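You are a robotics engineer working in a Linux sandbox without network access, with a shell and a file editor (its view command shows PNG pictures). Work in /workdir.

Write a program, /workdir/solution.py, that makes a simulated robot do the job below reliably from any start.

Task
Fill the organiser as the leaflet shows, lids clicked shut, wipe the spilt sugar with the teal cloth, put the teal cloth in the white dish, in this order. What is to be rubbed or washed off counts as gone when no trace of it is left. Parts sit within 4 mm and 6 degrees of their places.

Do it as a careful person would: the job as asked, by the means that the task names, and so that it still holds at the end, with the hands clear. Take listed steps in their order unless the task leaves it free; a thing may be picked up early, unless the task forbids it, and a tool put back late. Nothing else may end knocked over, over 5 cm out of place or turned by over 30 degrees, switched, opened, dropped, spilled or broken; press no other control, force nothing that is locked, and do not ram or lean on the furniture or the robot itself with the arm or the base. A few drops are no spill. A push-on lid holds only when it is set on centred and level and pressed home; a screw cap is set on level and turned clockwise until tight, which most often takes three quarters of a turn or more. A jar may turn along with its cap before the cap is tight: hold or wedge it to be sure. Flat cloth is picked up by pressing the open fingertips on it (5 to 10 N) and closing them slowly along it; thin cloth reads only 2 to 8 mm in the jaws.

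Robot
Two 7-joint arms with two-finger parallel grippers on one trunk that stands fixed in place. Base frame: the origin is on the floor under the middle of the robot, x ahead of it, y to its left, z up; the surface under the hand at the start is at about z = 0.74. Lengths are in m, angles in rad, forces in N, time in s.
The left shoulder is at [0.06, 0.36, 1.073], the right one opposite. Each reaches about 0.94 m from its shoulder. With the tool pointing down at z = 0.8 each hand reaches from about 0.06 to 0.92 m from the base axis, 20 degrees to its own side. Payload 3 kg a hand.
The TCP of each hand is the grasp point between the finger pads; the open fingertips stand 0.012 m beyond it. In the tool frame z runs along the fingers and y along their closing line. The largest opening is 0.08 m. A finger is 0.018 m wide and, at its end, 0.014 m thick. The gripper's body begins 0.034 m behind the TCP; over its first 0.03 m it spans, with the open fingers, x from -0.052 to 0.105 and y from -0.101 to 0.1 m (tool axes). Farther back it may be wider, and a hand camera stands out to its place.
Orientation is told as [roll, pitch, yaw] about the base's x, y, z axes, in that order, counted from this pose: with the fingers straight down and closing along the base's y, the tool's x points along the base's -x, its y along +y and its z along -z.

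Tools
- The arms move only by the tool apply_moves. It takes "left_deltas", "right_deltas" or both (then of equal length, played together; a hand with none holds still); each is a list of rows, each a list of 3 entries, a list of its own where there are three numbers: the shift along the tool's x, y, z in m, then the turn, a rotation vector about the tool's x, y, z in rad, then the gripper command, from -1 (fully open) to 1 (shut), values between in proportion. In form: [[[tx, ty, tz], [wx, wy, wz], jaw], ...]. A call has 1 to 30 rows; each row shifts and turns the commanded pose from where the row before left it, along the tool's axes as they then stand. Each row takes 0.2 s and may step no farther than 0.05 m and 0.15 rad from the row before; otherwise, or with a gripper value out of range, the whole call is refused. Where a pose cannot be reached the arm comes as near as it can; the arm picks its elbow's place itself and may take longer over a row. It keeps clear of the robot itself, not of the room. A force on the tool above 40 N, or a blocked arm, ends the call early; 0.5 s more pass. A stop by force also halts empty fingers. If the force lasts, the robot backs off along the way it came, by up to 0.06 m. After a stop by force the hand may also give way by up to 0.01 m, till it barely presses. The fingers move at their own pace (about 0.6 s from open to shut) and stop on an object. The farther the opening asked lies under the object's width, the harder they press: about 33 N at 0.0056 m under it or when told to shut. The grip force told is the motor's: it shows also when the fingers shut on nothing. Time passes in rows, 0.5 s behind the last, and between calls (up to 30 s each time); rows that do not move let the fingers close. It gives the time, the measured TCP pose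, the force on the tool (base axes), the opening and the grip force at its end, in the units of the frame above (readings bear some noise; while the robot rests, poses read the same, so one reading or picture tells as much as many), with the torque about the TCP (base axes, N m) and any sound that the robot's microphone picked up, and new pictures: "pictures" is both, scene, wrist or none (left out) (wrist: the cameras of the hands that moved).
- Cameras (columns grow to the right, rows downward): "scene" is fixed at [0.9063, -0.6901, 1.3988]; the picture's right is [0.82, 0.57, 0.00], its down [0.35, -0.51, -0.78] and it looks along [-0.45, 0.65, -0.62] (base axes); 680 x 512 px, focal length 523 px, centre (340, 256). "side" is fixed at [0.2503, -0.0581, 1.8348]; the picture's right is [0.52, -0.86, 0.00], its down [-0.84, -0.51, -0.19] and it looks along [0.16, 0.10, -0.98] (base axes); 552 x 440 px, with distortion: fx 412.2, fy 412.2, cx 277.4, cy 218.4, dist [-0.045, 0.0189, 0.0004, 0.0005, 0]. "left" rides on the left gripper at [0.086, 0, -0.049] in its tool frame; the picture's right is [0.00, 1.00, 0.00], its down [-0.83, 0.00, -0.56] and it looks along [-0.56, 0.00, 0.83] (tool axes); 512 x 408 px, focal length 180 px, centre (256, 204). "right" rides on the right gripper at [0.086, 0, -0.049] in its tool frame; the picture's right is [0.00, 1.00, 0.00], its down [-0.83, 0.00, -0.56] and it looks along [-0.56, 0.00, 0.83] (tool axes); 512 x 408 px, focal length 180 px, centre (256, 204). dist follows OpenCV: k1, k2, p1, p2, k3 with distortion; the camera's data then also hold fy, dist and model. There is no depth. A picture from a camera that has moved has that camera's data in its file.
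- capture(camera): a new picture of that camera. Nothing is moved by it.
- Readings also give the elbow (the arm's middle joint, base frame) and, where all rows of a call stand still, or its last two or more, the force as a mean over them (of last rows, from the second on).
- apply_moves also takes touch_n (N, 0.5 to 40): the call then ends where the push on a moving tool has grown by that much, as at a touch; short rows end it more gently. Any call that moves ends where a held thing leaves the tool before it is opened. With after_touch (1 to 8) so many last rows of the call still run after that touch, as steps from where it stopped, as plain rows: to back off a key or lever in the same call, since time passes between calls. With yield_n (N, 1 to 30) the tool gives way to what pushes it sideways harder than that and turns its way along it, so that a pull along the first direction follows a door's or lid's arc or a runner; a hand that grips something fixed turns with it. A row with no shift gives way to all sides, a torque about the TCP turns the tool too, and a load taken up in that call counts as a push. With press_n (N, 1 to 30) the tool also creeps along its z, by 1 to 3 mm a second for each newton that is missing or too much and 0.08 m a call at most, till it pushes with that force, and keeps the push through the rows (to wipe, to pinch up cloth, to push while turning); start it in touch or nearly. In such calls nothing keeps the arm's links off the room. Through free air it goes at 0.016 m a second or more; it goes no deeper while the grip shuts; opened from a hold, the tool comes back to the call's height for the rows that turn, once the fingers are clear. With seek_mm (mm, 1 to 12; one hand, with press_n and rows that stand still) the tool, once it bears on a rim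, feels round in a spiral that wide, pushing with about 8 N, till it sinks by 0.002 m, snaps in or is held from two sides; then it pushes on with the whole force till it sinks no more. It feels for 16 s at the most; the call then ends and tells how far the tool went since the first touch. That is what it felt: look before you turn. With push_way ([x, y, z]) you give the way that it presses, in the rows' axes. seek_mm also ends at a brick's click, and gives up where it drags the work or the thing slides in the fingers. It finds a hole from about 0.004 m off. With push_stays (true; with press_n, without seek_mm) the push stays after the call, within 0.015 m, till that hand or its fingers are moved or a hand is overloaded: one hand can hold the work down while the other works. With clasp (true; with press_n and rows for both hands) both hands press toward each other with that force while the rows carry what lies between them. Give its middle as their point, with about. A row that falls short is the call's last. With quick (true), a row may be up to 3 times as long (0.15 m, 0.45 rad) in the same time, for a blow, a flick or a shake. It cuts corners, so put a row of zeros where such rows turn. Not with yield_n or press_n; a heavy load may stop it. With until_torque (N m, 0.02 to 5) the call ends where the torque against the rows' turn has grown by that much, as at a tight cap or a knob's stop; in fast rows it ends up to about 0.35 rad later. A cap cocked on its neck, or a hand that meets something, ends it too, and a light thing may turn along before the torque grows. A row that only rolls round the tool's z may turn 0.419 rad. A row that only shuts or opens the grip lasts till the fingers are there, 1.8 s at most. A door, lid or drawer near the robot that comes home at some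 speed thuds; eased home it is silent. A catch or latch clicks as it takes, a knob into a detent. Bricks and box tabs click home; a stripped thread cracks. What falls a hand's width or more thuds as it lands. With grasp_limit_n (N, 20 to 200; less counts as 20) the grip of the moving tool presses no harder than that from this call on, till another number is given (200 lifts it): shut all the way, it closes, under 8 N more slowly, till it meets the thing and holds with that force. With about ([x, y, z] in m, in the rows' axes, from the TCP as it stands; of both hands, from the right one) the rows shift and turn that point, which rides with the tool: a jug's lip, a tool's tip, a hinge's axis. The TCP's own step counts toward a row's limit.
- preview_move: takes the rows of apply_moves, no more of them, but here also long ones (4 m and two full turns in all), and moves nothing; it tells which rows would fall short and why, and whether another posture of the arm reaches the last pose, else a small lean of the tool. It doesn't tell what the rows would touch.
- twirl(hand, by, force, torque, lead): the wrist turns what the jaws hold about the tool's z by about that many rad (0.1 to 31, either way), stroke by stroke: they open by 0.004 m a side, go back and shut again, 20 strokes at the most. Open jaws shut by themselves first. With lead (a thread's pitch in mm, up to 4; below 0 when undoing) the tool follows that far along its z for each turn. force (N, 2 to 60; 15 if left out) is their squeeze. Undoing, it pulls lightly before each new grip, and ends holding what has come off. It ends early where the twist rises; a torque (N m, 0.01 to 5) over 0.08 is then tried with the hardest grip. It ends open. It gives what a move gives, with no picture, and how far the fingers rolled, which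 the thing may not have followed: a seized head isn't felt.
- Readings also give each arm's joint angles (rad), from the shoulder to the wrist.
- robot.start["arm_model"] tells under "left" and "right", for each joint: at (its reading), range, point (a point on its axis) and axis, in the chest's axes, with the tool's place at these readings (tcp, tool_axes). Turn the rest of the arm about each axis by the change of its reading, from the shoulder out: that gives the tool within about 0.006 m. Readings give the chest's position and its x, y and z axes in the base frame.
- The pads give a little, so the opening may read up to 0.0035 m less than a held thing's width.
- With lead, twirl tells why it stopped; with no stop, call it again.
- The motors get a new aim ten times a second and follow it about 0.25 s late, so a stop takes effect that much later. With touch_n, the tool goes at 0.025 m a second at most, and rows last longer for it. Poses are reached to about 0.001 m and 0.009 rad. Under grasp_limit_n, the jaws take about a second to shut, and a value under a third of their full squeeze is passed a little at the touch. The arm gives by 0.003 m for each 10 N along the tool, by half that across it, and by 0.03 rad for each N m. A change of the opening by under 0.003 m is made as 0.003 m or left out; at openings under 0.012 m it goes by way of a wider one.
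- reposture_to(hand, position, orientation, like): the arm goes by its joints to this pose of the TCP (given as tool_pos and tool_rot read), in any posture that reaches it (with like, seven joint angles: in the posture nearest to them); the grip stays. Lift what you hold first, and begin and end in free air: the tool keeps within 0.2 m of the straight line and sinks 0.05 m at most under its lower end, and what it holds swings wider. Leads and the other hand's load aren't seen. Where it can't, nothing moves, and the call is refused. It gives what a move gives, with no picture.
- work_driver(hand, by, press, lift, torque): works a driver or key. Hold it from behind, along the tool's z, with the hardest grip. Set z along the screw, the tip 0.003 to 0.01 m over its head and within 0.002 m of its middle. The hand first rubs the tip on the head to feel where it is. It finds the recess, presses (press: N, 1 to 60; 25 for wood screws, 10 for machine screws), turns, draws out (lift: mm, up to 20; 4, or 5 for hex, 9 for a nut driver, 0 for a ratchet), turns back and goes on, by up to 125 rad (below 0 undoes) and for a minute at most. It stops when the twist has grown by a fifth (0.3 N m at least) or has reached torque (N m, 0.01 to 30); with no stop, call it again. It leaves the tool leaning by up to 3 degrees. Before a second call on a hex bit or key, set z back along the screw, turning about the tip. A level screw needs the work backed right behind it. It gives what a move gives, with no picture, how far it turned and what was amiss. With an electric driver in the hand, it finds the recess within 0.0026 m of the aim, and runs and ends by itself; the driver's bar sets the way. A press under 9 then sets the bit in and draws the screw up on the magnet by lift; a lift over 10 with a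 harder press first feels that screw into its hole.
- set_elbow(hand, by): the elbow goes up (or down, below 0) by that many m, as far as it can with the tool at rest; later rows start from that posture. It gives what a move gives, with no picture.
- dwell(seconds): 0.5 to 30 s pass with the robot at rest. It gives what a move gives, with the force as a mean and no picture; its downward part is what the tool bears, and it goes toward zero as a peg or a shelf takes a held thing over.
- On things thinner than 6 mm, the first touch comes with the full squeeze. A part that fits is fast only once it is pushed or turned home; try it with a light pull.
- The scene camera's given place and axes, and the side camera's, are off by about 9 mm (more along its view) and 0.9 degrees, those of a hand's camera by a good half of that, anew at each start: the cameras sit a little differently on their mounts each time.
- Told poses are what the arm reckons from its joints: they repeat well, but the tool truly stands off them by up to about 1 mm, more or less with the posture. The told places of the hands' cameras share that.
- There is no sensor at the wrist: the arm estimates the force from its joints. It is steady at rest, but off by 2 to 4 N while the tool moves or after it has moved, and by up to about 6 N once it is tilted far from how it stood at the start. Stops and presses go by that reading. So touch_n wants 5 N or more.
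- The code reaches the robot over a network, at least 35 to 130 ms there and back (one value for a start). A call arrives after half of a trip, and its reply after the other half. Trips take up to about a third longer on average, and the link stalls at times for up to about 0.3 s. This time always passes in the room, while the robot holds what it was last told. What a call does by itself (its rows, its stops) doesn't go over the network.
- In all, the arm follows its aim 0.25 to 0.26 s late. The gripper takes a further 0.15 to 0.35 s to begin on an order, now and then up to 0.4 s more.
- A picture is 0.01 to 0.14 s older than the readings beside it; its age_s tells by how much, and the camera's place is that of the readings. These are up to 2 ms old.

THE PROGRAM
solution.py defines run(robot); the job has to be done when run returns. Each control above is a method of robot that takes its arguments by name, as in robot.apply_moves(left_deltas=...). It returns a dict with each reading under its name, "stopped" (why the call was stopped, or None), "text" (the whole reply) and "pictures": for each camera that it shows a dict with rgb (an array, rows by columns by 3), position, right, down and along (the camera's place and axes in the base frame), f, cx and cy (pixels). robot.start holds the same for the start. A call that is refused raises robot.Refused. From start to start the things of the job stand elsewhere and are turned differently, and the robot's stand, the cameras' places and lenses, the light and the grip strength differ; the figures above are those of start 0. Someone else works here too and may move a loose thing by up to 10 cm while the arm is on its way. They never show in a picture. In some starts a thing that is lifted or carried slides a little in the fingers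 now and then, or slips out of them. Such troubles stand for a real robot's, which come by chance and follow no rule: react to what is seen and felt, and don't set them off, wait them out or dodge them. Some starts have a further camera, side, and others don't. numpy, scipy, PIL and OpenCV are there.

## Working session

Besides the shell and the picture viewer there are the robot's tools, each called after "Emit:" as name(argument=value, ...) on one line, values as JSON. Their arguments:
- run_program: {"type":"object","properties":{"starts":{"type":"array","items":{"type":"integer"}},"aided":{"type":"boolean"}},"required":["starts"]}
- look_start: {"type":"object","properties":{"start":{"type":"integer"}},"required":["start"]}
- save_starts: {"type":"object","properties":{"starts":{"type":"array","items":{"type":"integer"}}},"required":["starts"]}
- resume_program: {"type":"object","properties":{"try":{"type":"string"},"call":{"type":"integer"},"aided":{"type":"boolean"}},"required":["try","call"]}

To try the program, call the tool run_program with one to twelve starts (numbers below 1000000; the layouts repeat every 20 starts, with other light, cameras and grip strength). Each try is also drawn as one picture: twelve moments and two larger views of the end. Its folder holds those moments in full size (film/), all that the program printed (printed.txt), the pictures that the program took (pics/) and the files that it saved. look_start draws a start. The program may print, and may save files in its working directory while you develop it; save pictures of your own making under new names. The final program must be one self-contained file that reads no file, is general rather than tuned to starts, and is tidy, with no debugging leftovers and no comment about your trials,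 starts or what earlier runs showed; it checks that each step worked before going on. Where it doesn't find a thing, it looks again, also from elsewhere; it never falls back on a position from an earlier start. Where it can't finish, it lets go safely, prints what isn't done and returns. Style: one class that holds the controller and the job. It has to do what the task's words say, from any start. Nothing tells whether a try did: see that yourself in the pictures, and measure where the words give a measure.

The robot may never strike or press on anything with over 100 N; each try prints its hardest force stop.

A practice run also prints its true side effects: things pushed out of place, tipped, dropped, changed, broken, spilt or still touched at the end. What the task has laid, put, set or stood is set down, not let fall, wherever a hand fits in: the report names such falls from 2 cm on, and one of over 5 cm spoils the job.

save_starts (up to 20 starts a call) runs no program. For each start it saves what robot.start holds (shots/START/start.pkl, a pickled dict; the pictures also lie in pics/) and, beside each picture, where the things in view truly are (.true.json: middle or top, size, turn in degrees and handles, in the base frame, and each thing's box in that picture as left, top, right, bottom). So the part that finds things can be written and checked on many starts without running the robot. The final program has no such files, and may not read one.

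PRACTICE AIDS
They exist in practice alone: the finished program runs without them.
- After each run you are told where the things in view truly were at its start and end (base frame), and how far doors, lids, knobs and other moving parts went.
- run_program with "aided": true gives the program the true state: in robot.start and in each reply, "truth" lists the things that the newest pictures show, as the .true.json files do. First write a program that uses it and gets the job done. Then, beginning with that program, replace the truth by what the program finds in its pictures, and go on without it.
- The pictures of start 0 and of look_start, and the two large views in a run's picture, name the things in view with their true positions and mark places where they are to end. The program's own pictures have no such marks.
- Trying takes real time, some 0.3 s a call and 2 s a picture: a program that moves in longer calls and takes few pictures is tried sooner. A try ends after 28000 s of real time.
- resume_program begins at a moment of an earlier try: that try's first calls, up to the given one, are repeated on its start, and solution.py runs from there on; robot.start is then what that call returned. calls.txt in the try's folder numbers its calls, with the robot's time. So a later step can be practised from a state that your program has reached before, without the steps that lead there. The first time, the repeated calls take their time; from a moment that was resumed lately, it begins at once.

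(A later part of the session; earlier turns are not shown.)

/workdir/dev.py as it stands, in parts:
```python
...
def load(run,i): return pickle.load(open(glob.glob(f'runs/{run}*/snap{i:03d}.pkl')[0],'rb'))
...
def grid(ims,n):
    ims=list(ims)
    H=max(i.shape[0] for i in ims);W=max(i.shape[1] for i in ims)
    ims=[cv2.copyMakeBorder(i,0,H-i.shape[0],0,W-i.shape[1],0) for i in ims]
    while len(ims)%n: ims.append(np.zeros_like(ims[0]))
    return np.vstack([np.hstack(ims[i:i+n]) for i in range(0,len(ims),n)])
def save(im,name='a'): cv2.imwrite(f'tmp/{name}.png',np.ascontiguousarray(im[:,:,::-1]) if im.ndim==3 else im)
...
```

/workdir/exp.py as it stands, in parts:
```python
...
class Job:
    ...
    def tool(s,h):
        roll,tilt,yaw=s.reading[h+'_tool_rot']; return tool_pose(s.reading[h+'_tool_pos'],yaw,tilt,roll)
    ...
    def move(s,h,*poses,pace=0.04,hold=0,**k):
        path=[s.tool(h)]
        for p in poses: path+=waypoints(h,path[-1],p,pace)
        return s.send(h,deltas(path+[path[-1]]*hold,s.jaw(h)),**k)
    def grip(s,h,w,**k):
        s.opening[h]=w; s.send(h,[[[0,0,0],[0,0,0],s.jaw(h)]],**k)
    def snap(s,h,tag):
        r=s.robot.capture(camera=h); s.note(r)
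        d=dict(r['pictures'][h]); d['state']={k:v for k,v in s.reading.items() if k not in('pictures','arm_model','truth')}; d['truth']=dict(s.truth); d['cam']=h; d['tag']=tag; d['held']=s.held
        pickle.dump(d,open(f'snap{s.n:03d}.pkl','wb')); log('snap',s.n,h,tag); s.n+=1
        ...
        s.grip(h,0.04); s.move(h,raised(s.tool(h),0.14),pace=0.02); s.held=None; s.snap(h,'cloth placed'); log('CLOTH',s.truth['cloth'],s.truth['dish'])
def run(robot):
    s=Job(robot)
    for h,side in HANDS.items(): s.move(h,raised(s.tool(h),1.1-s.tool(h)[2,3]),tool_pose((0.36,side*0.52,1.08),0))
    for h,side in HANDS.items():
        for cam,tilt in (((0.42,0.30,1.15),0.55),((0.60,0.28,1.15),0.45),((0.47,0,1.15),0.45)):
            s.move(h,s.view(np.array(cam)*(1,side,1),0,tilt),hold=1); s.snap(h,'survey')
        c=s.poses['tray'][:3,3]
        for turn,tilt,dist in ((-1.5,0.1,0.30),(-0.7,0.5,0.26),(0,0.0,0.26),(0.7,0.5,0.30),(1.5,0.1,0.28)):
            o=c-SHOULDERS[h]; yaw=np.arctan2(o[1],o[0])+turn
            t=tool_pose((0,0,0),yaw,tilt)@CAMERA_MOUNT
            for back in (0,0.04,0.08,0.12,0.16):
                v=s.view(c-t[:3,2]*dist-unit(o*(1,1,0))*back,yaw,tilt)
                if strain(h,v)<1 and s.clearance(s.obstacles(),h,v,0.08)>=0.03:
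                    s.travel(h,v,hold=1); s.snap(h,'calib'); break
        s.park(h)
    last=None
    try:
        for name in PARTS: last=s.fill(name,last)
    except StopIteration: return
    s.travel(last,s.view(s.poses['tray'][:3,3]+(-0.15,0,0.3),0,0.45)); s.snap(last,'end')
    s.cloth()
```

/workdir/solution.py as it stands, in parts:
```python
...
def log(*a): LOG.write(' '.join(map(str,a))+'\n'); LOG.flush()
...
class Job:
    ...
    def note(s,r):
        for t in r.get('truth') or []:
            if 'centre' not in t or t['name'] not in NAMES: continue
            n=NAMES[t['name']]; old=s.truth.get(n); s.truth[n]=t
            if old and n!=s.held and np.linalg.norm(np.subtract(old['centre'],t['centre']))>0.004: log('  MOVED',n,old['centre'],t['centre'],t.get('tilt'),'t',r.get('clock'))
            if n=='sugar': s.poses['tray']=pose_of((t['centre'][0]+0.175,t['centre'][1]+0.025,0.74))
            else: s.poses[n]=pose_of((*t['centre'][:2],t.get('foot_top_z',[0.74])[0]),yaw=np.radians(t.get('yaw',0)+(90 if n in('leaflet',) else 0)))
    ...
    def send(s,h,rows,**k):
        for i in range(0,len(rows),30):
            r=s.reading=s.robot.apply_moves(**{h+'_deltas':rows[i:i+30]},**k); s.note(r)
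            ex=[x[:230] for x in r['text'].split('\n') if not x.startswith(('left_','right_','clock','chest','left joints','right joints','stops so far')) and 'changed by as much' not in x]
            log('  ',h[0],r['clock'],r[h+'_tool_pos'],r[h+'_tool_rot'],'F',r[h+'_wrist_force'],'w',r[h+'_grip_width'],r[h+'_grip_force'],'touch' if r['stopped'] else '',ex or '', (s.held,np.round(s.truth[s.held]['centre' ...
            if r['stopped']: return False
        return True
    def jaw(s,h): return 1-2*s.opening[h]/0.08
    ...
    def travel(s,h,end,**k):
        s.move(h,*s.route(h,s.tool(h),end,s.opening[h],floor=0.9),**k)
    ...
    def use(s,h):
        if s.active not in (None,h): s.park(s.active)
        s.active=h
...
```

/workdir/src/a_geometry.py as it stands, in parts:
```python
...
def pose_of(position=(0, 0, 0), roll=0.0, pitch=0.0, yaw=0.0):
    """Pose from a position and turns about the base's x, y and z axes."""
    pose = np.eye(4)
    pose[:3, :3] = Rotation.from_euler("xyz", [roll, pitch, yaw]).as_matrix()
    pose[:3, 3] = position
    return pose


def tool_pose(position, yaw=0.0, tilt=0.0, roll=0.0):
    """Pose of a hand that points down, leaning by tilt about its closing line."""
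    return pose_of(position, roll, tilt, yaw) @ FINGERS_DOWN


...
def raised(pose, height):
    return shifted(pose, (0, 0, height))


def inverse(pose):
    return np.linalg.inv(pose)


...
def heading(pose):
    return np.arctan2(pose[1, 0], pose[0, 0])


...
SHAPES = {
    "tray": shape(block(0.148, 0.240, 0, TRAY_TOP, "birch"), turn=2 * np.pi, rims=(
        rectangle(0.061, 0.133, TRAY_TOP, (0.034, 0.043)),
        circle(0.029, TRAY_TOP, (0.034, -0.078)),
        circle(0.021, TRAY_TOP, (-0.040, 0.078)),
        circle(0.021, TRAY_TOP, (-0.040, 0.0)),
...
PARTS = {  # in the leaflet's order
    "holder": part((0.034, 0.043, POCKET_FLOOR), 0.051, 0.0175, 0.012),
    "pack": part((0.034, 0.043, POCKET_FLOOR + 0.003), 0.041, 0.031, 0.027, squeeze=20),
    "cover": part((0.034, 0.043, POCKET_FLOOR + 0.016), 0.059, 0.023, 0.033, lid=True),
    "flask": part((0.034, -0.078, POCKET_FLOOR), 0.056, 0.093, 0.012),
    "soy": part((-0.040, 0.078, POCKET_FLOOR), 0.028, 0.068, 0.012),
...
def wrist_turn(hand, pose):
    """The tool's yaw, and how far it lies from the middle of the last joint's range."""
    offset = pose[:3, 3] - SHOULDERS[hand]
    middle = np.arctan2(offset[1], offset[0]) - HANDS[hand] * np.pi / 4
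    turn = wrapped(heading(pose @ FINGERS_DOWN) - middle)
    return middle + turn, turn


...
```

View /workdir/runs/012_start23/film.png

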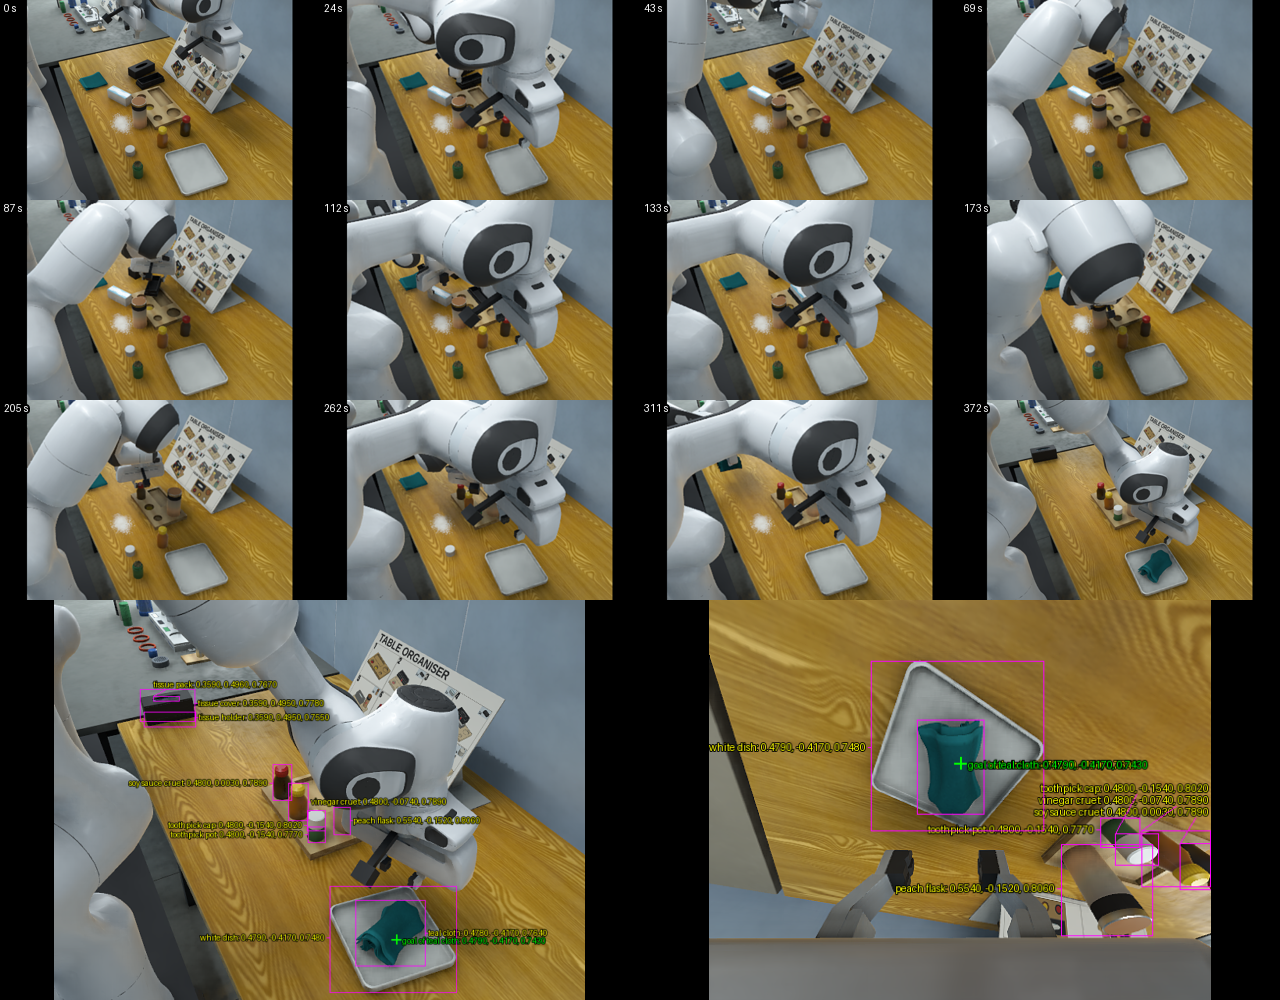

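```bash
cd /workdir && for s in 23 32 29; do echo "== $s"; grep -B9 -A8 "^CLICK cover" runs/012_start$s/log.txt | cut -c1-200; done; python - <<'EOF'
from dev import *
ims=[]
for r in ('012_start23','012_start32'):
  for f in sorted(glob.glob(f'runs/{r}/snap*.pkl')):
    c=pickle.load(open(f,'rb'))
    if c['tag'] in('cover hover','cover placed'):
        im=c['rgb'].copy(); cv2.putText(im,f[-7:-4]+c['tag'],(5,15),0,0.5,(255,255,255),1); ims.append(im)
save(grid(ims,2))
EOF
```

```text
== 23
snap 33 left cover lifted
   l 142.7 [0.5527, -0.0319, 0.8544] [0.003, 0.001, -1.579] F [-0.9, 1.0, -0.5] w 0.0589 32.9   ('cover', array([ 0.0003,  0.0009, -0.0124]), 0)
   l 143.9 [0.5538, -0.0316, 0.8349] [0.004, 0.002, -1.571] F [-0.5, 1.2, -1.3] w 0.0589 32.6   ('cover', array([ 0.0002,  0.0006, -0.0129]), 0)
snap 34 left cover hover
   l 149.6 [0.5546, -0.0327, 0.7979] [-0.002, 0.0, -1.571] F [0.9, -1.5, -0.8] w 0.0589 32.7 touch  ('cover', array([-0.0006,  0.0007, -0.0129]), 0)
depth cover 0.0011
   l 150.8 [0.5547, -0.0329, 0.7977] [-0.002, 0.0, -1.571] F [0.9, -0.1, 9.7] w 0.0589 32.5   ('cover', array([-0.0007, -0.0001, -0.0127]), 0)
   l 152.1 [0.5549, -0.0331, 0.7975] [0.0, -0.002, -1.571] F [-1.0, 1.7, 15.6] w 0.0589 32.8   ('cover', array([ 0.0001,  0.0001, -0.0125]), 0)
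   l 153.3 [0.5546, -0.033, 0.7966] [-0.002, 0.0, -1.571] F [-2.1, 2.3, 18.9] w 0.0589 32.2  ['heard: snap'] ('cover', array([-0.0006,  0.    , -0.0126]), 0)
CLICK cover True 25 [-2.1, 2.3, 18.9]
  MOVED pack [0.554, -0.032, 0.773] [0.551, -0.032, 0.776] 6 t 155.4
   l 155.4 [0.5548, -0.0329, 0.7963] [-0.002, 0.0, -1.569] F [2.5, -0.4, -1.8] w 0.0706 0.0   ('cover', array([-0.0048,  0.0009, -0.0093]), 6)
  MOVED holder [0.553, -0.032, 0.764] [0.547, -0.031, 0.87] 0 t 156.6
  MOVED pack [0.551, -0.032, 0.776] [0.549, -0.031, 0.882] 0 t 156.6
   l 156.6 [0.5536, -0.0316, 0.9059] [-0.004, 0.0, -1.571] F [-0.3, 0.2, -3.2] w 0.0709 0.1   ('cover', array([-0.0066,  0.0006, -0.0129]), 0)
snap 35 left cover placed
RESULT cover [-0.006  0.     0.11 ]
plans flask 2377
== 32
snap 28 left cover lifted
   l 118.1 [0.6552, 0.068, 0.8541] [0.0, 0.002, -1.571] F [-0.7, -0.9, 0.1] w 0.0589 28.3   ('cover', array([-0.0002,  0.    , -0.0121]), 0)
   l 119.5 [0.6538, 0.0677, 0.8347] [0.0, 0.002, -1.571] F [0.5, 0.3, -0.5] w 0.0589 28.1   ('cover', array([ 0.0002,  0.0003, -0.0127]), 0)
snap 29 left cover hover
   l 124.6 [0.6537, 0.0674, 0.7976] [-0.002, 0.002, -1.571] F [1.6, 0.6, 1.6] w 0.0589 27.3 touch  ('cover', array([ 0.0003,  0.0006, -0.0126]), 0)
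depth cover 0.001
   l 125.8 [0.654, 0.0671, 0.7974] [-0.002, 0.0, -1.571] F [-0.6, 1.5, 9.3] w 0.0589 28.1   ('cover', array([ 0.    , -0.0001, -0.0124]), 0)
   l 127.1 [0.6542, 0.0672, 0.7972] [0.0, 0.0, -1.571] F [-1.2, 1.2, 14.8] w 0.0589 27.2   ('cover', array([-0.0002, -0.0002, -0.0122]), 0)
   l 128.4 [0.6545, 0.0672, 0.7962] [-0.004, 0.0, -1.571] F [-2.9, 2.4, 19.0] w 0.0589 27.7  ['heard: snap'] ('cover', array([ 0.0005, -0.0002, -0.0122]), 0)
CLICK cover True 25 [-2.9, 2.4, 19.0]
   l 130.2 [0.6558, 0.0673, 0.7962] [-0.002, 0.0, -1.571] F [2.2, 1.7, 0.7] w 0.0706 0.1   ('cover', array([-0.0048, -0.0003, -0.0102]), 4)
  MOVED holder [0.653, 0.067, 0.763] [0.648, 0.068, 0.871] 0 t 131.5
  MOVED pack [0.651, 0.068, 0.775] [0.648, 0.068, 0.883] 0 t 131.5
   l 131.5 [0.6532, 0.0677, 0.9058] [-0.004, 0.002, -1.571] F [-0.4, -0.7, -2.9] w 0.0708 0.0   ('cover', array([-0.0062,  0.0003, -0.0118]), 0)
snap 30 left cover placed
RESULT cover [-0.007  0.     0.11 ]
plans flask 2607
  MOVED holder [0.648, 0.068, 0.871] [0.46, 0.141, 0.785] 180 t 138.7
== 29
   l 109.2 [0.7044, 0.0176, 0.8561] [0.002, -0.003, -1.565] F [-0.7, 2.0, 0.6] w 0.0588 35.2   ('cover', array([-0.0004, -0.0006, -0.0131]), 0)
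   l 110.5 [0.7045, 0.0194, 0.8355] [0.002, -0.002, -1.574] F [0.3, -0.4, -0.4] w 0.0588 35.1   ('cover', array([-0.0005, -0.0004, -0.0135]), 0)
snap 29 left cover hover
   l 115.4 [0.7047, 0.0195, 0.7988] [-0.004, 0.005, -1.574] F [0.6, 2.0, 2.0] w 0.0588 34.6 touch  ('cover', array([ 0.0003, -0.0005, -0.0138]), 0)
depth cover 0.0013
   l 116.5 [0.7052, 0.0191, 0.7986] [-0.002, 0.003, -1.574] F [-1.5, 2.6, 8.9] w 0.0588 34.8   ('cover', array([-0.0002, -0.0001, -0.0136]), 0)
   l 117.7 [0.7053, 0.0191, 0.7984] [-0.002, 0.003, -1.574] F [-3.0, 2.9, 15.6] w 0.0588 34.4   ('cover', array([-0.0003, -0.0001, -0.0134]), 0)
   l 118.8 [0.7055, 0.0189, 0.7983] [-0.002, 0.002, -1.575] F [-4.7, 3.6, 19.3] w 0.0588 35.1   ('cover', array([-0.0005, -0.0009, -0.0133]), 0)
   l 119.9 [0.7051, 0.019, 0.7974] [-0.002, 0.002, -1.571] F [-7.0, 4.1, 22.2] w 0.0588 34.7  ['heard: snap'] ('cover', array([-0.0001,  0.    , -0.0134]), 0)
CLICK cover True 30 [-7.0, 4.1, 22.2]
   l 121.9 [0.7051, 0.0193, 0.7975] [-0.002, 0.002, -1.571] F [1.1, 1.2, 1.4] w 0.071 0.1   ('cover', array([-0.0001, -0.0003, -0.0135]), 0)
   l 123.1 [0.7037, 0.0191, 0.9058] [-0.002, 0.002, -1.571] F [0.6, 1.8, 1.0] w 0.071 0.1   ('cover', array([ 1.300e-03, -1.000e-04, -1.218e-01]), 0)
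snap 30 left cover placed
RESULT cover [0.001 0.001 0.   ]
plans flask 12415
   l 129.9 [0.3604, 0.5198, 1.0805] [0.004, -0.002, 0.002] F [0.7, 0.3, 1.8] w 0.071 0.0   
PLAN flask right cost 0.01 tilt 0.00 yaw 1.31 -> 1.22 gaps 0.0200 0.0200
   r 133.7 [0.5293, -0.1286, 0.9649] [-0.002, 0.005, 1.309] F [0.3, -1.0, -0.1] w 0.0799 0.0   
```

View /workdir/tmp/a.png

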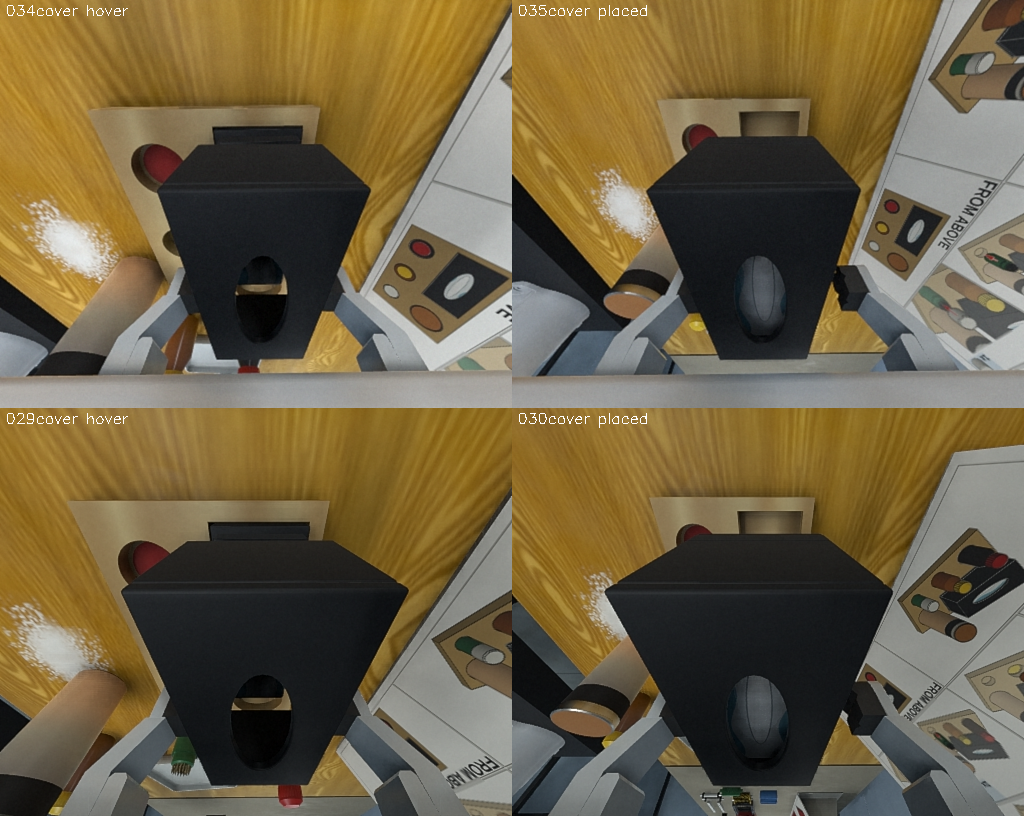

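```bash
cd /workdir
grep -n -E " 11[89]\.| 12[0-9]\.| 13[01]\." runs/012_start32/calls.txt | cut -c1-220; grep -n -E " 14[3-9]\.| 15[0-6]\." runs/012_start23/calls.txt | cut -c1-200; head -3 runs/012_start32/calls.txt | cut -c1-200
```

```text
81:81 118.1 s apply_moves
82:82 119.5 s apply_moves
83:83 119.6 s capture
84:84 124.6 s apply_moves
85:85 125.8 s apply_moves
86:86 127.1 s apply_moves
87:87 128.4 s apply_moves
88:88 130.2 s apply_moves
89:89 131.5 s apply_moves
90:90 131.6 s capture
98:98 143.9 s apply_moves
99:99 144.1 s capture
100:100 149.6 s apply_moves
101:101 150.8 s apply_moves
102:102 152.1 s apply_moves
103:103 153.3 s apply_moves
104:104 155.4 s apply_moves
105:105 156.6 s apply_moves
106:106 156.8 s capture
1 3.0 s apply_moves
2 6.0 s apply_moves
3 8.2 s apply_moves
```

```bash
cd /workdir && python - <<'EOF'
s=open('exp.py').read()
open('expcore.py','w').write(s[:s.index('def run(robot):')])
open('expmain.py','w').write(s[s.index('def run(robot):'):])
EOF
cat > t1.py <<'EOF'
def run(robot):
    s=Job(robot); h='left'; s.opening[h]=0; s.held='cover'; s.snap(h,'start')
    a=s.tool(h)
    for w in (0.062,0.066,0.071,0.08):
        s.grip(h,w); s.snap(h,'open')
    s.move(h,raised(a,0.02),pace=0.005); s.snap(h,'up')
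    for i in range(3):
        s.move(h,raised(a,0.02),hold=10); s.snap(h,'wait')
EOF
cat src/a_geometry.py expcore.py t1.py > solution.py
```

```text
(no output)
```

Emit:
resume_program(try="012_start32", call=87, aided=true)

```text
start 32: the program ran to its end; ended at 146 s after 17 calls; force stops 0; side effects: none; picture: runs/013_start32/film.png
truly, at the start (base frame, m): tissue holder middle [0.792, 0.26, 0.755], turned 92.0 degrees; tissue pack middle [0.459, 0.079, 0.763], turned -76.0 degrees; peach flask middle [0.467, -0.044, 0.8], turned -146.0 degrees; soy sauce cruet middle [0.695, -0.164, 0.783], turned -39.0 degrees; vinegar cruet middle [0.397, -0.195, 0.783], turned -135.0 degrees; toothpick pot middle [0.559, -0.138, 0.77], turned 20.0 degrees; tissue cover middle [0.589, 0.34, 0.762], turned -78.0 degrees; toothpick cap middle [0.473, -0.182, 0.752], turned -87.0 degrees; teal cloth middle [0.428, 0.341, 0.745], its own corners [[0.374, 0.393, 0.741], [0.371, 0.387, 0.744], [0.371, 0.386, 0.746], [0.379, 0.391, 0.749]], 28% lying open; spilt sugar middle [0.445, 0.0, 0.74], turned 90.0 degrees; white dish top [0.519, -0.341, 0.743], turned 103.0 degrees; white dish middle [0.519, -0.341, 0.748], turned -77.0 degrees
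truly, at the end (base frame, m): tissue holder middle [0.653, 0.068, 0.767], turned 92.0 degrees; tissue pack middle [0.658, 0.069, 0.778], turned -88.0 degrees; peach flask middle [0.467, -0.044, 0.8], turned -146.0 degrees; soy sauce cruet middle [0.695, -0.164, 0.783], turned -39.0 degrees; vinegar cruet middle [0.397, -0.195, 0.783], turned -135.0 degrees; toothpick pot middle [0.559, -0.138, 0.77], turned 20.0 degrees; tissue cover middle [0.659, 0.068, 0.789], turned -88.0 degrees; toothpick cap middle [0.473, -0.182, 0.752], turned -87.0 degrees; teal cloth middle [0.428, 0.341, 0.745], its own corners [[0.374, 0.393, 0.741], [0.371, 0.387, 0.744], [0.371, 0.386, 0.746], [0.379, 0.391, 0.749]], 28% lying open; spilt sugar middle [0.445, 0.0, 0.74], turned 90.0 degrees; white dish top [0.519, -0.341, 0.743], turned 103.0 degrees; leaflet middle [0.901, -0.035, 0.873], turned -92.0 degrees; white dish middle [0.519, -0.341, 0.748], turned -77.0 degrees
```

```bash
cd /workdir && cut -c1-200 runs/013*/log.txt
```

```text
snap 0 left start
   l 130.7 [0.6544, 0.0675, 0.7961] [-0.004, 0.0, -1.571] F [1.6, 0.4, 1.3] w 0.0619 0.4   ('cover', array([-0.0014,  0.0005, -0.0121]), 1)
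snap 1 left open
   l 132.1 [0.6547, 0.0675, 0.7961] [-0.004, 0.0, -1.572] F [3.1, 0.1, 1.0] w 0.0655 0.1   ('cover', array([-0.0027,  0.0005, -0.0111]), 2)
snap 2 left open
   l 133.6 [0.6549, 0.0675, 0.7959] [-0.002, 0.0, -1.572] F [3.4, 0.2, 0.5] w 0.0704 0.1   ('cover', array([-0.0039,  0.0005, -0.0099]), 5)
snap 3 left open
  MOVED pack [0.652, 0.068, 0.775] [0.649, 0.068, 0.778] 10 t 135.4
   l 135.4 [0.6551, 0.0676, 0.7956] [-0.002, 0.0, -1.572] F [3.5, 0.3, 0.0] w 0.0798 0.1   ('cover', array([-0.0071,  0.0004, -0.0066]), 10)
snap 4 left open
  MOVED holder [0.652, 0.068, 0.766] [0.649, 0.067, 0.777] 9 t 137.2
  MOVED pack [0.649, 0.068, 0.778] [0.646, 0.068, 0.789] 9 t 137.2
   l 137.2 [0.6532, 0.0672, 0.8074] [-0.002, 0.0, -1.572] F [2.1, -0.3, -2.0] w 0.0798 0.0   ('cover', array([-0.0082, -0.0002, -0.0074]), 9)
  MOVED holder [0.649, 0.067, 0.777] [0.645, 0.067, 0.774] 3 t None
snap 5 left up
  MOVED holder [0.645, 0.067, 0.774] [0.653, 0.068, 0.767] 13 t 140.2
  MOVED pack [0.644, 0.068, 0.786] [0.658, 0.069, 0.778] 13 t 140.2
   l 140.2 [0.6543, 0.0674, 0.8163] [-0.002, 0.0, -1.566] F [0.9, -0.7, -0.4] w 0.08 0.0   ('cover', array([ 0.0047,  0.0006, -0.0273]), 13)
snap 6 left wait
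   l 143.2 [0.6546, 0.0669, 0.8165] [-0.006, -0.004, -1.571] F [1.6, -0.2, -1.7] w 0.08 0.1   ('cover', array([ 0.0044,  0.0011, -0.0275]), 13)
snap 7 left wait
   l 146.2 [0.6544, 0.0667, 0.8153] [-0.006, -0.004, -1.571] F [1.3, -0.6, -1.0] w 0.08 0.1   ('cover', array([ 0.0046,  0.0013, -0.0263]), 13)
snap 8 left wait
```

```bash
cd /workdir && cat > t1.py <<'EOF'
def run(robot):
    s=Job(robot); h='left'; s.opening[h]=0; s.held='cover'; s.snap(h,'start')
    a=s.tool(h)
    s.grip(h,0.071); s.snap(h,'open')
    s.move(h,raised(a,0.03),pace=0.01); s.snap(h,'up')
    s.grip(h,0.026)
    s.move(h,raised(a,0.017),pace=0.001,touch_n=6)
    for f in (15,22,30):
        s.send(h,[[[0,0,0],[0,0,0],s.jaw(h)]]*4,press_n=f)
        if 'snap' in s.reading['text']: break
    s.snap(h,'pressed')
    s.move(h,raised(a,0.06),pace=0.01); s.snap(h,'up')
EOF
cat src/a_geometry.py expcore.py t1.py > solution.py
```

```text
(no output)
```

Emit:
resume_program(try="012_start32", call=84, aided=true)

```text
start 32: the program ran to its end; ended at 138 s after 12 calls; force stops 0; side effects: or cover is still touched; picture: runs/014_start32/film.png
truly, at the start (base frame, m): tissue holder middle [0.792, 0.26, 0.755], turned 92.0 degrees; tissue pack middle [0.459, 0.079, 0.763], turned -76.0 degrees; peach flask middle [0.467, -0.044, 0.8], turned -146.0 degrees; soy sauce cruet middle [0.695, -0.164, 0.783], turned -39.0 degrees; vinegar cruet middle [0.397, -0.195, 0.783], turned -135.0 degrees; toothpick pot middle [0.559, -0.138, 0.77], turned 20.0 degrees; tissue cover middle [0.589, 0.34, 0.762], turned -78.0 degrees; toothpick cap middle [0.473, -0.182, 0.752], turned -87.0 degrees; teal cloth middle [0.428, 0.341, 0.745], its own corners [[0.374, 0.393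, 0.741], [0.371, 0.387, 0.744], [0.371, 0.386, 0.746], [0.379, 0.391, 0.749]], 28% lying open; spilt sugar middle [0.445, 0.0, 0.74], turned 90.0 degrees; white dish top [0.519, -0.341, 0.743], turned 103.0 degrees; white dish middle [0.519, -0.341, 0.748], turned -77.0 degrees
truly, at the end (base frame, m): tissue holder middle [0.653, 0.068, 0.812], turned 90.0 degrees; tissue pack middle [0.651, 0.069, 0.824], turned -90.0 degrees; peach flask middle [0.467, -0.044, 0.8], turned -146.0 degrees; soy sauce cruet middle [0.695, -0.164, 0.783], turned -39.0 degrees; vinegar cruet middle [0.397, -0.195, 0.783], turned -135.0 degrees; toothpick pot middle [0.559, -0.138, 0.77], turned 20.0 degrees; tissue cover middle [0.653, 0.068, 0.835], turned -90.0 degrees; toothpick cap middle [0.473, -0.182, 0.752], turned -87.0 degrees; teal cloth middle [0.428, 0.341, 0.745], its own corners [[0.374, 0.393, 0.741], [0.371, 0.387, 0.744], [0.371, 0.386, 0.746], [0.379, 0.391, 0.749]], 28% lying open; spilt sugar middle [0.445, 0.0, 0.74], turned 90.0 degrees; white dish top [0.519, -0.341, 0.743], turned 103.0 degrees; leaflet middle [0.901, -0.035, 0.873], turned -92.0 degrees; white dish middle [0.519, -0.341, 0.748], turned -77.0 degrees
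```

```bash
cd /workdir && cut -c1-200 runs/014*/log.txt
```

```text
snap 0 left start
   l 126.0 [0.6541, 0.0675, 0.7974] [0.0, 0.002, -1.571] F [3.2, 0.6, 1.1] w 0.0706 0.1   ('cover', array([-0.0041,  0.0005, -0.0094]), 5)
snap 1 left open
   l 127.5 [0.6533, 0.0682, 0.8272] [-0.002, 0.002, -1.571] F [0.8, 1.8, -3.0] w 0.0708 0.1   ('cover', array([-0.0053, -0.0002, -0.0122]), 1)
snap 2 left up
   l 129.5 [0.6533, 0.0678, 0.827] [-0.005, -0.004, -1.571] F [0.7, -0.2, -1.5] w 0.0589 28.4   ('cover', array([ 0.0007,  0.0002, -0.012 ]), 1)
   l 132.8 [0.6537, 0.0676, 0.8144] [0.0, 0.003, -1.571] F [0.6, 0.1, -1.0] w 0.0589 28.1   ('cover', array([ 0.0003,  0.0004, -0.0124]), 1)
   l 134.2 [0.6545, 0.0675, 0.7968] [-0.002, 0.002, -1.571] F [1.5, 1.7, 11.3] w 0.0589 27.9   ('cover', array([ 0.0005,  0.0005, -0.0118]), 1)
   l 135.7 [0.6544, 0.0676, 0.796] [-0.011, 0.0, -1.571] F [-1.9, 3.7, 21.8] w 0.0589 28.1  ['heard: snap'] ('cover', array([ 0.0006,  0.0004, -0.012 ]), 0)
snap 3 left pressed
  MOVED holder [0.655, 0.068, 0.761] [0.653, 0.068, 0.812] 1 t 137.9
  MOVED pack [0.654, 0.069, 0.773] [0.651, 0.069, 0.823] 1 t 137.9
   l 137.9 [0.652, 0.0678, 0.8465] [0.005, 0.007, -1.571] F [1.4, -0.4, -2.8] w 0.0589 27.8   ('cover', array([ 0.    ,  0.0002, -0.0115]), 1)
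snap 4 left up
```

```bash
cd /workdir && grep -A12 "^PLAN cover" runs/012_start32/log.txt | cut -c1-200; sed -n 72,84p runs/012_start32/calls.txt; cat > t1.py <<'EOF'
def run(robot):
    s=Job(robot); h='left'; s.opening[h]=0; s.held='cover'
    a=s.tool(h)
    s.grip(h,0.071)
    for dz,dx,lim in ((0,0,40),(0,0,40),(0.003,0,40),(0.003,0,40),(0.006,0,40),(0.006,0,40),(-0.004,0,40),(-0.004,0,40),(0,0,20),(0,0,20),(0,0.02,40),(0,0.02,40)):
        log('try',dz,dx,lim)
        s.move(h,raised(a,dz)@pose_of((dx,0,0)),pace=0.01); s.grip(h,0,grasp_limit_n=lim)
        s.move(h,raised(a,dz+0.02)@pose_of((dx,0,0)),raised(a,dz)@pose_of((dx,0,0)),pace=0.01); s.grip(h,0.071)
        s.note(s.robot.capture(camera=h)); log('  rel',(inverse(s.tool(h))@s.poses['cover'])[:3,3].round(4))
EOF
cat src/a_geometry.py expcore.py t1.py > solution.py
```

```text
PLAN cover left cost 0.06 tilt 0.00 yaw -1.36 -> -1.57 gaps 0.0200 0.0200
   l 108.2 [0.5895, 0.3399, 0.8954] [0.002, -0.002, -1.36] F [-1.0, 0.5, 0.3] w 0.08 0.1   
snap 26 left cover high
   l 109.6 [0.5887, 0.3402, 0.8087] [0.002, 0.0, -1.36] F [-0.7, -0.3, -0.2] w 0.08 0.1   
snap 27 left cover low
   l 111.4 [0.5883, 0.3398, 0.7746] [0.002, 0.0, -1.36] F [1.5, 1.0, -0.9] w 0.08 0.1   
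   l 113.2 [0.5882, 0.3397, 0.7746] [0.0, 0.0, -1.36] F [1.7, 0.9, -0.8] w 0.0589 28.2   
   l 114.5 [0.5897, 0.3399, 0.8045] [0.0, 0.0, -1.368] F [0.4, -0.6, -0.1] w 0.0589 27.7   ('cover', array([ 0.0003,  0.0001, -0.0125]), 0)
snap 28 left cover lifted
   l 118.1 [0.6552, 0.068, 0.8541] [0.0, 0.002, -1.571] F [-0.7, -0.9, 0.1] w 0.0589 28.3   ('cover', array([-0.0002,  0.    , -0.0121]), 0)
   l 119.5 [0.6538, 0.0677, 0.8347] [0.0, 0.002, -1.571] F [0.5, 0.3, -0.5] w 0.0589 28.1   ('cover', array([ 0.0002,  0.0003, -0.0127]), 0)
snap 29 left cover hover
   l 124.6 [0.6537, 0.0674, 0.7976] [-0.002, 0.002, -1.571] F [1.6, 0.6, 1.6] w 0.0589 27.3 touch  ('cover', array([ 0.0003,  0.0006, -0.0126]), 0)
72 104.9 s preview_move
73 108.2 s apply_moves
74 108.3 s capture
75 109.6 s apply_moves
76 109.7 s capture
77 111.4 s apply_moves
78 113.2 s apply_moves
79 114.5 s apply_moves
80 114.7 s capture
81 118.1 s apply_moves
82 119.5 s apply_moves
83 119.6 s capture
84 124.6 s apply_moves
```

Emit:
resume_program(try="012_start32", call=78, aided=true)

```text
start 32: the program ran to its end; ended at 187 s after 61 calls; force stops 1, the hardest at 48 N; side effects: none; picture: runs/015_start32/film.png
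truly, at the start (base frame, m): tissue holder middle [0.792, 0.26, 0.755], turned 92.0 degrees; tissue pack middle [0.459, 0.079, 0.763], turned -76.0 degrees; peach flask middle [0.467, -0.044, 0.8], turned -146.0 degrees; soy sauce cruet middle [0.695, -0.164, 0.783], turned -39.0 degrees; vinegar cruet middle [0.397, -0.195, 0.783], turned -135.0 degrees; toothpick pot middle [0.559, -0.138, 0.77], turned 20.0 degrees; tissue cover middle [0.589, 0.34, 0.762], turned -78.0 degrees; toothpick cap middle [0.473, -0.182, 0.752], turned -87.0 degrees; teal cloth middle [0.428, 0.341, 0.745], its own corners [[0.374, 0.393, 0.741], [0.371, 0.387, 0.744], [0.371, 0.386, 0.746], [0.379, 0.391, 0.749]], 28% lying open; spilt sugar middle [0.445, 0.0, 0.74], turned 90.0 degrees; white dish top [0.519, -0.341, 0.743], turned 103.0 degrees; white dish middle [0.519, -0.341, 0.748], turned -77.0 degrees
truly, at the end (base frame, m): tissue holder middle [0.655, 0.067, 0.761], turned 90.0 degrees; tissue pack middle [0.654, 0.068, 0.773], turned -90.0 degrees; peach flask middle [0.467, -0.044, 0.8], turned -146.0 degrees; soy sauce cruet middle [0.695, -0.164, 0.783], turned -39.0 degrees; vinegar cruet middle [0.397, -0.195, 0.783], turned -135.0 degrees; toothpick pot middle [0.559, -0.138, 0.77], turned 20.0 degrees; tissue cover middle [0.587, 0.343, 0.762], turned -80.0 degrees; toothpick cap middle [0.473, -0.182, 0.752], turned -87.0 degrees; teal cloth middle [0.428, 0.341, 0.745], its own corners [[0.374, 0.393, 0.741], [0.371, 0.387, 0.744], [0.371, 0.386, 0.746], [0.379, 0.391, 0.749]], 28% lying open; spilt sugar middle [0.445, 0.0, 0.74], turned 90.0 degrees; white dish top [0.519, -0.341, 0.743], turned 103.0 degrees; white dish middle [0.519, -0.341, 0.748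], turned -77.0 degrees
```

```bash
cd /workdir && head -1 runs/015*/log.txt | cut -c1-200;  grep -E "try|rel|w 0.05" runs/015*/log.txt | cut -c1-170 | awk 'NR%4!=2'
```

```text
   l 114.6 [0.5884, 0.3397, 0.7742] [0.0, 0.0, -1.365] F [1.6, 0.6, -1.4] w 0.0708 0.1   ('cover', array([-0.0054, -0.0007, -0.0112]), 2)
try 0 0 40
   l 119.1 [0.5892, 0.3403, 0.7752] [0.003, 0.002, -1.361] F [0.4, 0.4, -0.3] w 0.0589 28.1   ('cover', array([ 0.0008,  0.0007, -0.0122]), 2)
  rel [-0.0003 -0.0054  0.035 ]
try 0 0 40
   l 124.8 [0.5885, 0.3399, 0.7745] [-0.002, 0.0, -1.361] F [0.1, -0.6, 2.5] w 0.0589 28.4   ('cover', array([ 0.0005,  0.0001, -0.0125]), 1)
  rel [-0.     -0.0044  0.0344]
try 0.003 0 40
   l 130.8 [0.589, 0.3392, 0.7771] [0.003, 0.003, -1.358] F [0.9, 1.7, -1.8] w 0.0589 28.3   ('cover', array([ 0.    , -0.0002, -0.0121]), 1)
  rel [-0.0003 -0.0051  0.035 ]
try 0.003 0 40
   l 136.8 [0.5881, 0.3394, 0.7779] [-0.003, -0.002, -1.358] F [-0.3, -0.6, -0.9] w 0.0589 27.9   ('cover', array([-0.0001,  0.0006, -0.0119]), 1)
  rel [ 0.0003 -0.0052  0.034 ]
try 0.006 0 40
   l 142.5 [0.5886, 0.3396, 0.7805] [-0.005, -0.004, -1.366] F [0.5, 0.3, -1.3] w 0.0589 27.9   ('cover', array([ 0.0004,  0.0004, -0.0125]), 1)
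  rel [ 0.0006 -0.0055  0.0344]
try 0.006 0 40
   l 148.3 [0.5881, 0.34, 0.7798] [0.002, 0.002, -1.358] F [1.2, 1.1, 0.3] w 0.0589 28.1   ('cover', array([ 0.0009,  0.    , -0.0118]), 1)
  rel [-0.0001 -0.0053  0.0346]
try -0.004 0 40
   l 154.0 [0.5888, 0.3393, 0.7743] [-0.009, 0.0, -1.358] F [-2.0, 3.1, 16.1] w 0.0589 28.3   ('cover', array([ 0.0002, -0.0003, -0.0123]), 0)
  rel [-0.0001 -0.0054  0.0343]
try -0.004 0 40
   l 160.1 [0.5888, 0.3401, 0.7742] [-0.007, 0.0, -1.363] F [-5.5, -1.4, 39.1] w 0.0589 28.1   ('cover', array([ 0.0002, -0.0001, -0.0122]), 0)
  rel [ 0.0001 -0.0051  0.0341]
try 0 0 20
  rel [ 0.0004 -0.0059  0.0347]
try 0 0 20
   l 171.6 [0.5889, 0.3397, 0.7743] [0.0, 0.0, -1.353] F [0.1, 1.1, 3.2] w 0.0589 17.5   ('cover', array([ 0.0001,  0.0003, -0.0123]), 0)
  rel [-0.0001 -0.0042  0.0343]
try 0 0.02 40
   l 178.4 [0.5838, 0.3595, 0.7736] [0.002, 0.0, -1.356] F [1.2, -1.0, -2.2] w 0.0593 28.2   ('cover', array([ 0.0032, -0.0165, -0.0116]), 0)
  rel [-0.0172  0.0002  0.0348]
try 0 0.02 40
   l 184.1 [0.5842, 0.3587, 0.7736] [0.002, 0.002, -1.354] F [-1.0, -0.1, 0.9] w 0.0596 28.2   ('cover', array([ 0.0028, -0.0157, -0.0116]), 0)
  rel [-0.0164 -0.0002  0.0348]
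```

```bash
cd /workdir && cat > t1.py <<'EOF'
def run(robot):
    s=Job(robot); h='left'; s.opening[h]=0.08; rng=np.random.default_rng(0); s.note(s.robot.capture(camera=h))
    for it in range(20):
      for var in 'ABCD':
        dz={'C':-0.008,'D':0.007}.get(var,0)
        a=pose_of((*s.poses['cover'][:2,3],0.74),yaw=heading(s.poses['cover']))@tool_pose((0,0,0.0348+dz)+rng.normal(0,0.0004,3))
        s.opening[h]=0.08
        s.move(h,a,pace=0.005,hold=2)
        if var=='B':
            s.send(h,[[[0,0,0],[0,0,0],1-2*w/0.08] for w in (0.07,0.066,0.063,0.060,0.057,0.054,0.051,0.051)],grasp_limit_n=40)
        else: s.grip(h,0,grasp_limit_n=40)
        w=s.reading[h+'_grip_width']
        s.grip(h,0.073); rel=(inverse(s.tool(h))@s.poses['cover'])[:3,3].round(4)
        log('VAR',var,w,rel,'STUCK' if abs(rel[1])>0.003 else '')
        if abs(rel[1])>0.003:
            s.move(h,a@pose_of((0.02,0,0)),pace=0.01); log('SHEAR',(inverse(s.tool(h))@s.poses['cover'])[:3,3].round(4))
EOF
cat src/a_geometry.py expcore.py t1.py > solution.py
```

```text
(no output)
```

Emit:
resume_program(try="012_start32", call=77, aided=true)

```text
start 32: the program ran to its end; ended at 503 s after 248 calls; force stops 0; side effects: none; picture: runs/016_start32/film.png
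truly, at the start (base frame, m): tissue holder middle [0.792, 0.26, 0.755], turned 92.0 degrees; tissue pack middle [0.459, 0.079, 0.763], turned -76.0 degrees; peach flask middle [0.467, -0.044, 0.8], turned -146.0 degrees; soy sauce cruet middle [0.695, -0.164, 0.783], turned -39.0 degrees; vinegar cruet middle [0.397, -0.195, 0.783], turned -135.0 degrees; toothpick pot middle [0.559, -0.138, 0.77], turned 20.0 degrees; tissue cover middle [0.589, 0.34, 0.762], turned -78.0 degrees; toothpick cap middle [0.473, -0.182, 0.752], turned -87.0 degrees; teal cloth middle [0.428, 0.341, 0.745], its own corners [[0.374, 0.393, 0.741], [0.371, 0.387, 0.744], [0.371, 0.386, 0.746], [0.379, 0.391, 0.749]], 28% lying open; spilt sugar middle [0.445, 0.0, 0.74], turned 90.0 degrees; white dish top [0.519, -0.341, 0.743], turned 103.0 degrees; white dish middle [0.519, -0.341, 0.748], turned -77.0 degrees
truly, at the end (base frame, m): tissue holder middle [0.655, 0.067, 0.761], turned 90.0 degrees; tissue pack middle [0.654, 0.068, 0.773], turned -90.0 degrees; peach flask middle [0.467, -0.044, 0.8], turned -146.0 degrees; soy sauce cruet middle [0.695, -0.164, 0.783], turned -39.0 degrees; vinegar cruet middle [0.397, -0.195, 0.783], turned -135.0 degrees; toothpick pot middle [0.559, -0.138, 0.77], turned 20.0 degrees; tissue cover middle [0.617, 0.448, 0.762], turned -77.0 degrees; toothpick cap middle [0.473, -0.182, 0.752], turned -87.0 degrees; teal cloth middle [0.428, 0.341, 0.745], its own corners [[0.374, 0.393, 0.741], [0.371, 0.387, 0.744], [0.371, 0.386, 0.746], [0.379, 0.391, 0.749]], 28% lying open; spilt sugar middle [0.445, 0.0, 0.74], turned 90.0 degrees; white dish top [0.519, -0.341, 0.743], turned 103.0 degrees; white dish middle [0.519, -0.341, 0.748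], turned -77.0 degrees
```

```bash
cd /workdir && grep -E "STUCK|SHEAR" runs/016*/log.txt | head -40; grep -c VAR runs/016*/log.txt; grep VAR runs/016*/log.txt | head -12
```

```text
VAR A 0.0589 [-0.0001  0.007   0.0344] STUCK
SHEAR [0.0009 0.0071 0.0344]
VAR B 0.0589 [0.0006 0.0071 0.0346] STUCK
SHEAR [0.0002 0.0071 0.0343]
VAR A 0.0589 [-0.0015  0.0064  0.0348] STUCK
SHEAR [-0.0008  0.0072  0.0347]
VAR B 0.0591 [-0.001   0.0068  0.0342] STUCK
SHEAR [-0.0209  0.0066  0.0357]
VAR A 0.0589 [-0.0014  0.0073  0.0343] STUCK
SHEAR [-0.0198  0.0064  0.0357]
VAR A 0.0587 [ 0.0004 -0.0054  0.0342] STUCK
SHEAR [ 0.0007 -0.006   0.0346]
VAR B 0.0589 [ 0.0009 -0.0065  0.0345] STUCK
SHEAR [ 0.0006 -0.0067  0.0348]
80
VAR A 0.0591 [0.0002 0.0009 0.0354] 
VAR B 0.0591 [-0.0002  0.      0.0355] 
VAR C 0.0591 [0.0014 0.0007 0.0259] 
VAR D 0.0587 [-0.0005  0.0004  0.042 ] 
VAR A 0.0591 [-0.0014  0.0007  0.0343] 
VAR B 0.0591 [0.     0.0007 0.0345] 
VAR C 0.0591 [-0.0001  0.0007  0.027 ] 
VAR D 0.0587 [ 0.0004 -0.0003  0.042 ] 
VAR A 0.0591 [0.0002 0.001  0.0343] 
VAR B 0.0591 [-0.0003 -0.0002  0.0352] 
VAR C 0.0591 [-0.      0.0004  0.027 ] 
VAR D 0.0587 [-0.0003  0.001   0.0419] 
```

```bash
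cd /workdir && grep -n -m1 preview runs/012_start32/calls.txt; cat > t1.py <<'EOF'
def run(robot):
    s=Job(robot); rng=np.random.default_rng(1)
    for h,name,n,lo,hi,off,spin,w in (('left','cover',110,0.026,0.048,(0,0),0,0.059),('left','holder',50,0.029,0.036,(0,0),0,0.051),('left','holder',50,0.029,0.036,(0,-0.024),0,0.003),('left','holder',50,0.029,0.036,(-0.06,0),np.pi/2,0.003),
            ('right','cap',70,0.014,0.024,(0,0),0,0.0346),('right','pot',40,0.036,0.046,(0,0),0,0.034),('right','soy',30,0.076,0.084,(0,0),0,0.028),('right','flask',20,0.100,0.110,(0,0),0,0.056),('left','pack',20,0.040,0.046,(0,0),0,0.041)):
        s.use(h); s.opening[h]=min(0.08,w+0.02)
        s.travel(h,tool_pose(s.poses[name][:3,3]+(0,0,0.22))); s.note(s.robot.capture(camera=h))
        for it in range(n):
            z=rng.uniform(lo,hi); yaw=heading(s.poses[name]) if SHAPES[name].turn else 0
            a=pose_of((*s.poses[name][:2,3],0.74),yaw=yaw)@tool_pose((*off,z),spin)
            if abs(wrist_turn(h,a)[1])>1.6: a=a@pose_of(yaw=np.pi)
            s.opening[h]=min(0.08,w+0.02)
            if it==0: s.move(h,raised(a,0.1))
            s.move(h,a,pace=0.01,hold=1); before=s.poses[name].copy()
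            s.grip(h,0,grasp_limit_n=PARTS[name].squeeze)
            got=s.reading[h+'_grip_width']; p0=s.poses[name].copy(); zz=s.tool(h)[2,3]-0.74
            s.grip(h,w+0.016); d=(inverse(s.tool(h))[:3,:3]@(s.poses[name]-p0)[:3,3]).round(4)
            log('VAR',name,off,round(zz,4),got,d,'STUCK' if abs(d[1])>0.003 else '')
        s.move(h,raised(s.tool(h),0.1))
EOF
cat src/a_geometry.py expcore.py t1.py > solution.py
```

```text
37:37 62.7 s preview_move
```

Emit:
resume_program(try="012_start32", call=36, aided=true)

```text
start 32: the program ran to its end; ended at 1996 s after 1358 calls; force stops 11, the hardest at 69 N; side effects: or flask on the floor; picture: runs/017_start32/film.png
truly, at the start (base frame, m): tissue holder middle [0.792, 0.26, 0.755], turned 92.0 degrees; tissue pack middle [0.459, 0.079, 0.763], turned -76.0 degrees; peach flask middle [0.467, -0.044, 0.8], turned -146.0 degrees; soy sauce cruet middle [0.695, -0.164, 0.783], turned -39.0 degrees; vinegar cruet middle [0.397, -0.195, 0.783], turned -135.0 degrees; toothpick pot middle [0.559, -0.138, 0.77], turned 20.0 degrees; tissue cover middle [0.589, 0.34, 0.762], turned -78.0 degrees; toothpick cap middle [0.473, -0.182, 0.752], turned -87.0 degrees; teal cloth middle [0.428, 0.341, 0.745], its own corners [[0.374, 0.393, 0.741], [0.371, 0.387, 0.744], [0.371, 0.386, 0.746], [0.379, 0.391, 0.749]], 28% lying open; spilt sugar middle [0.445, 0.0, 0.74], turned 90.0 degrees; white dish top [0.519, -0.341, 0.743], turned 103.0 degrees; white dish middle [0.519, -0.341, 0.748], turned -77.0 degrees
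truly, at the end (base frame, m): tissue holder middle [0.833, 0.239, 0.755], turned 93.0 degrees; tissue pack middle [0.464, 0.106, 0.763], turned -78.0 degrees; peach flask middle [0.163, -0.214, 0.028], turned -60.0 degrees; soy sauce cruet middle [0.694, -0.161, 0.783], turned -43.0 degrees; vinegar cruet middle [0.418, -0.188, 0.783], turned -133.0 degrees; toothpick pot middle [0.558, -0.129, 0.77], turned 13.0 degrees; tissue cover middle [0.657, 0.352, 0.762], turned -79.0 degrees; toothpick cap middle [0.558, -0.129, 0.797], turned -80.0 degrees; teal cloth middle [0.428, 0.341, 0.745], its own corners [[0.374, 0.393, 0.741], [0.371, 0.387, 0.744], [0.371, 0.386, 0.746], [0.379, 0.391, 0.749]], 28% lying open; spilt sugar middle [0.445, 0.0, 0.74], turned 90.0 degrees; white dish top [0.617, -0.538, 0.743], turned 151.0 degrees; white dish middle [0.617, -0.538, 0.748], turned -29.0 degrees
```

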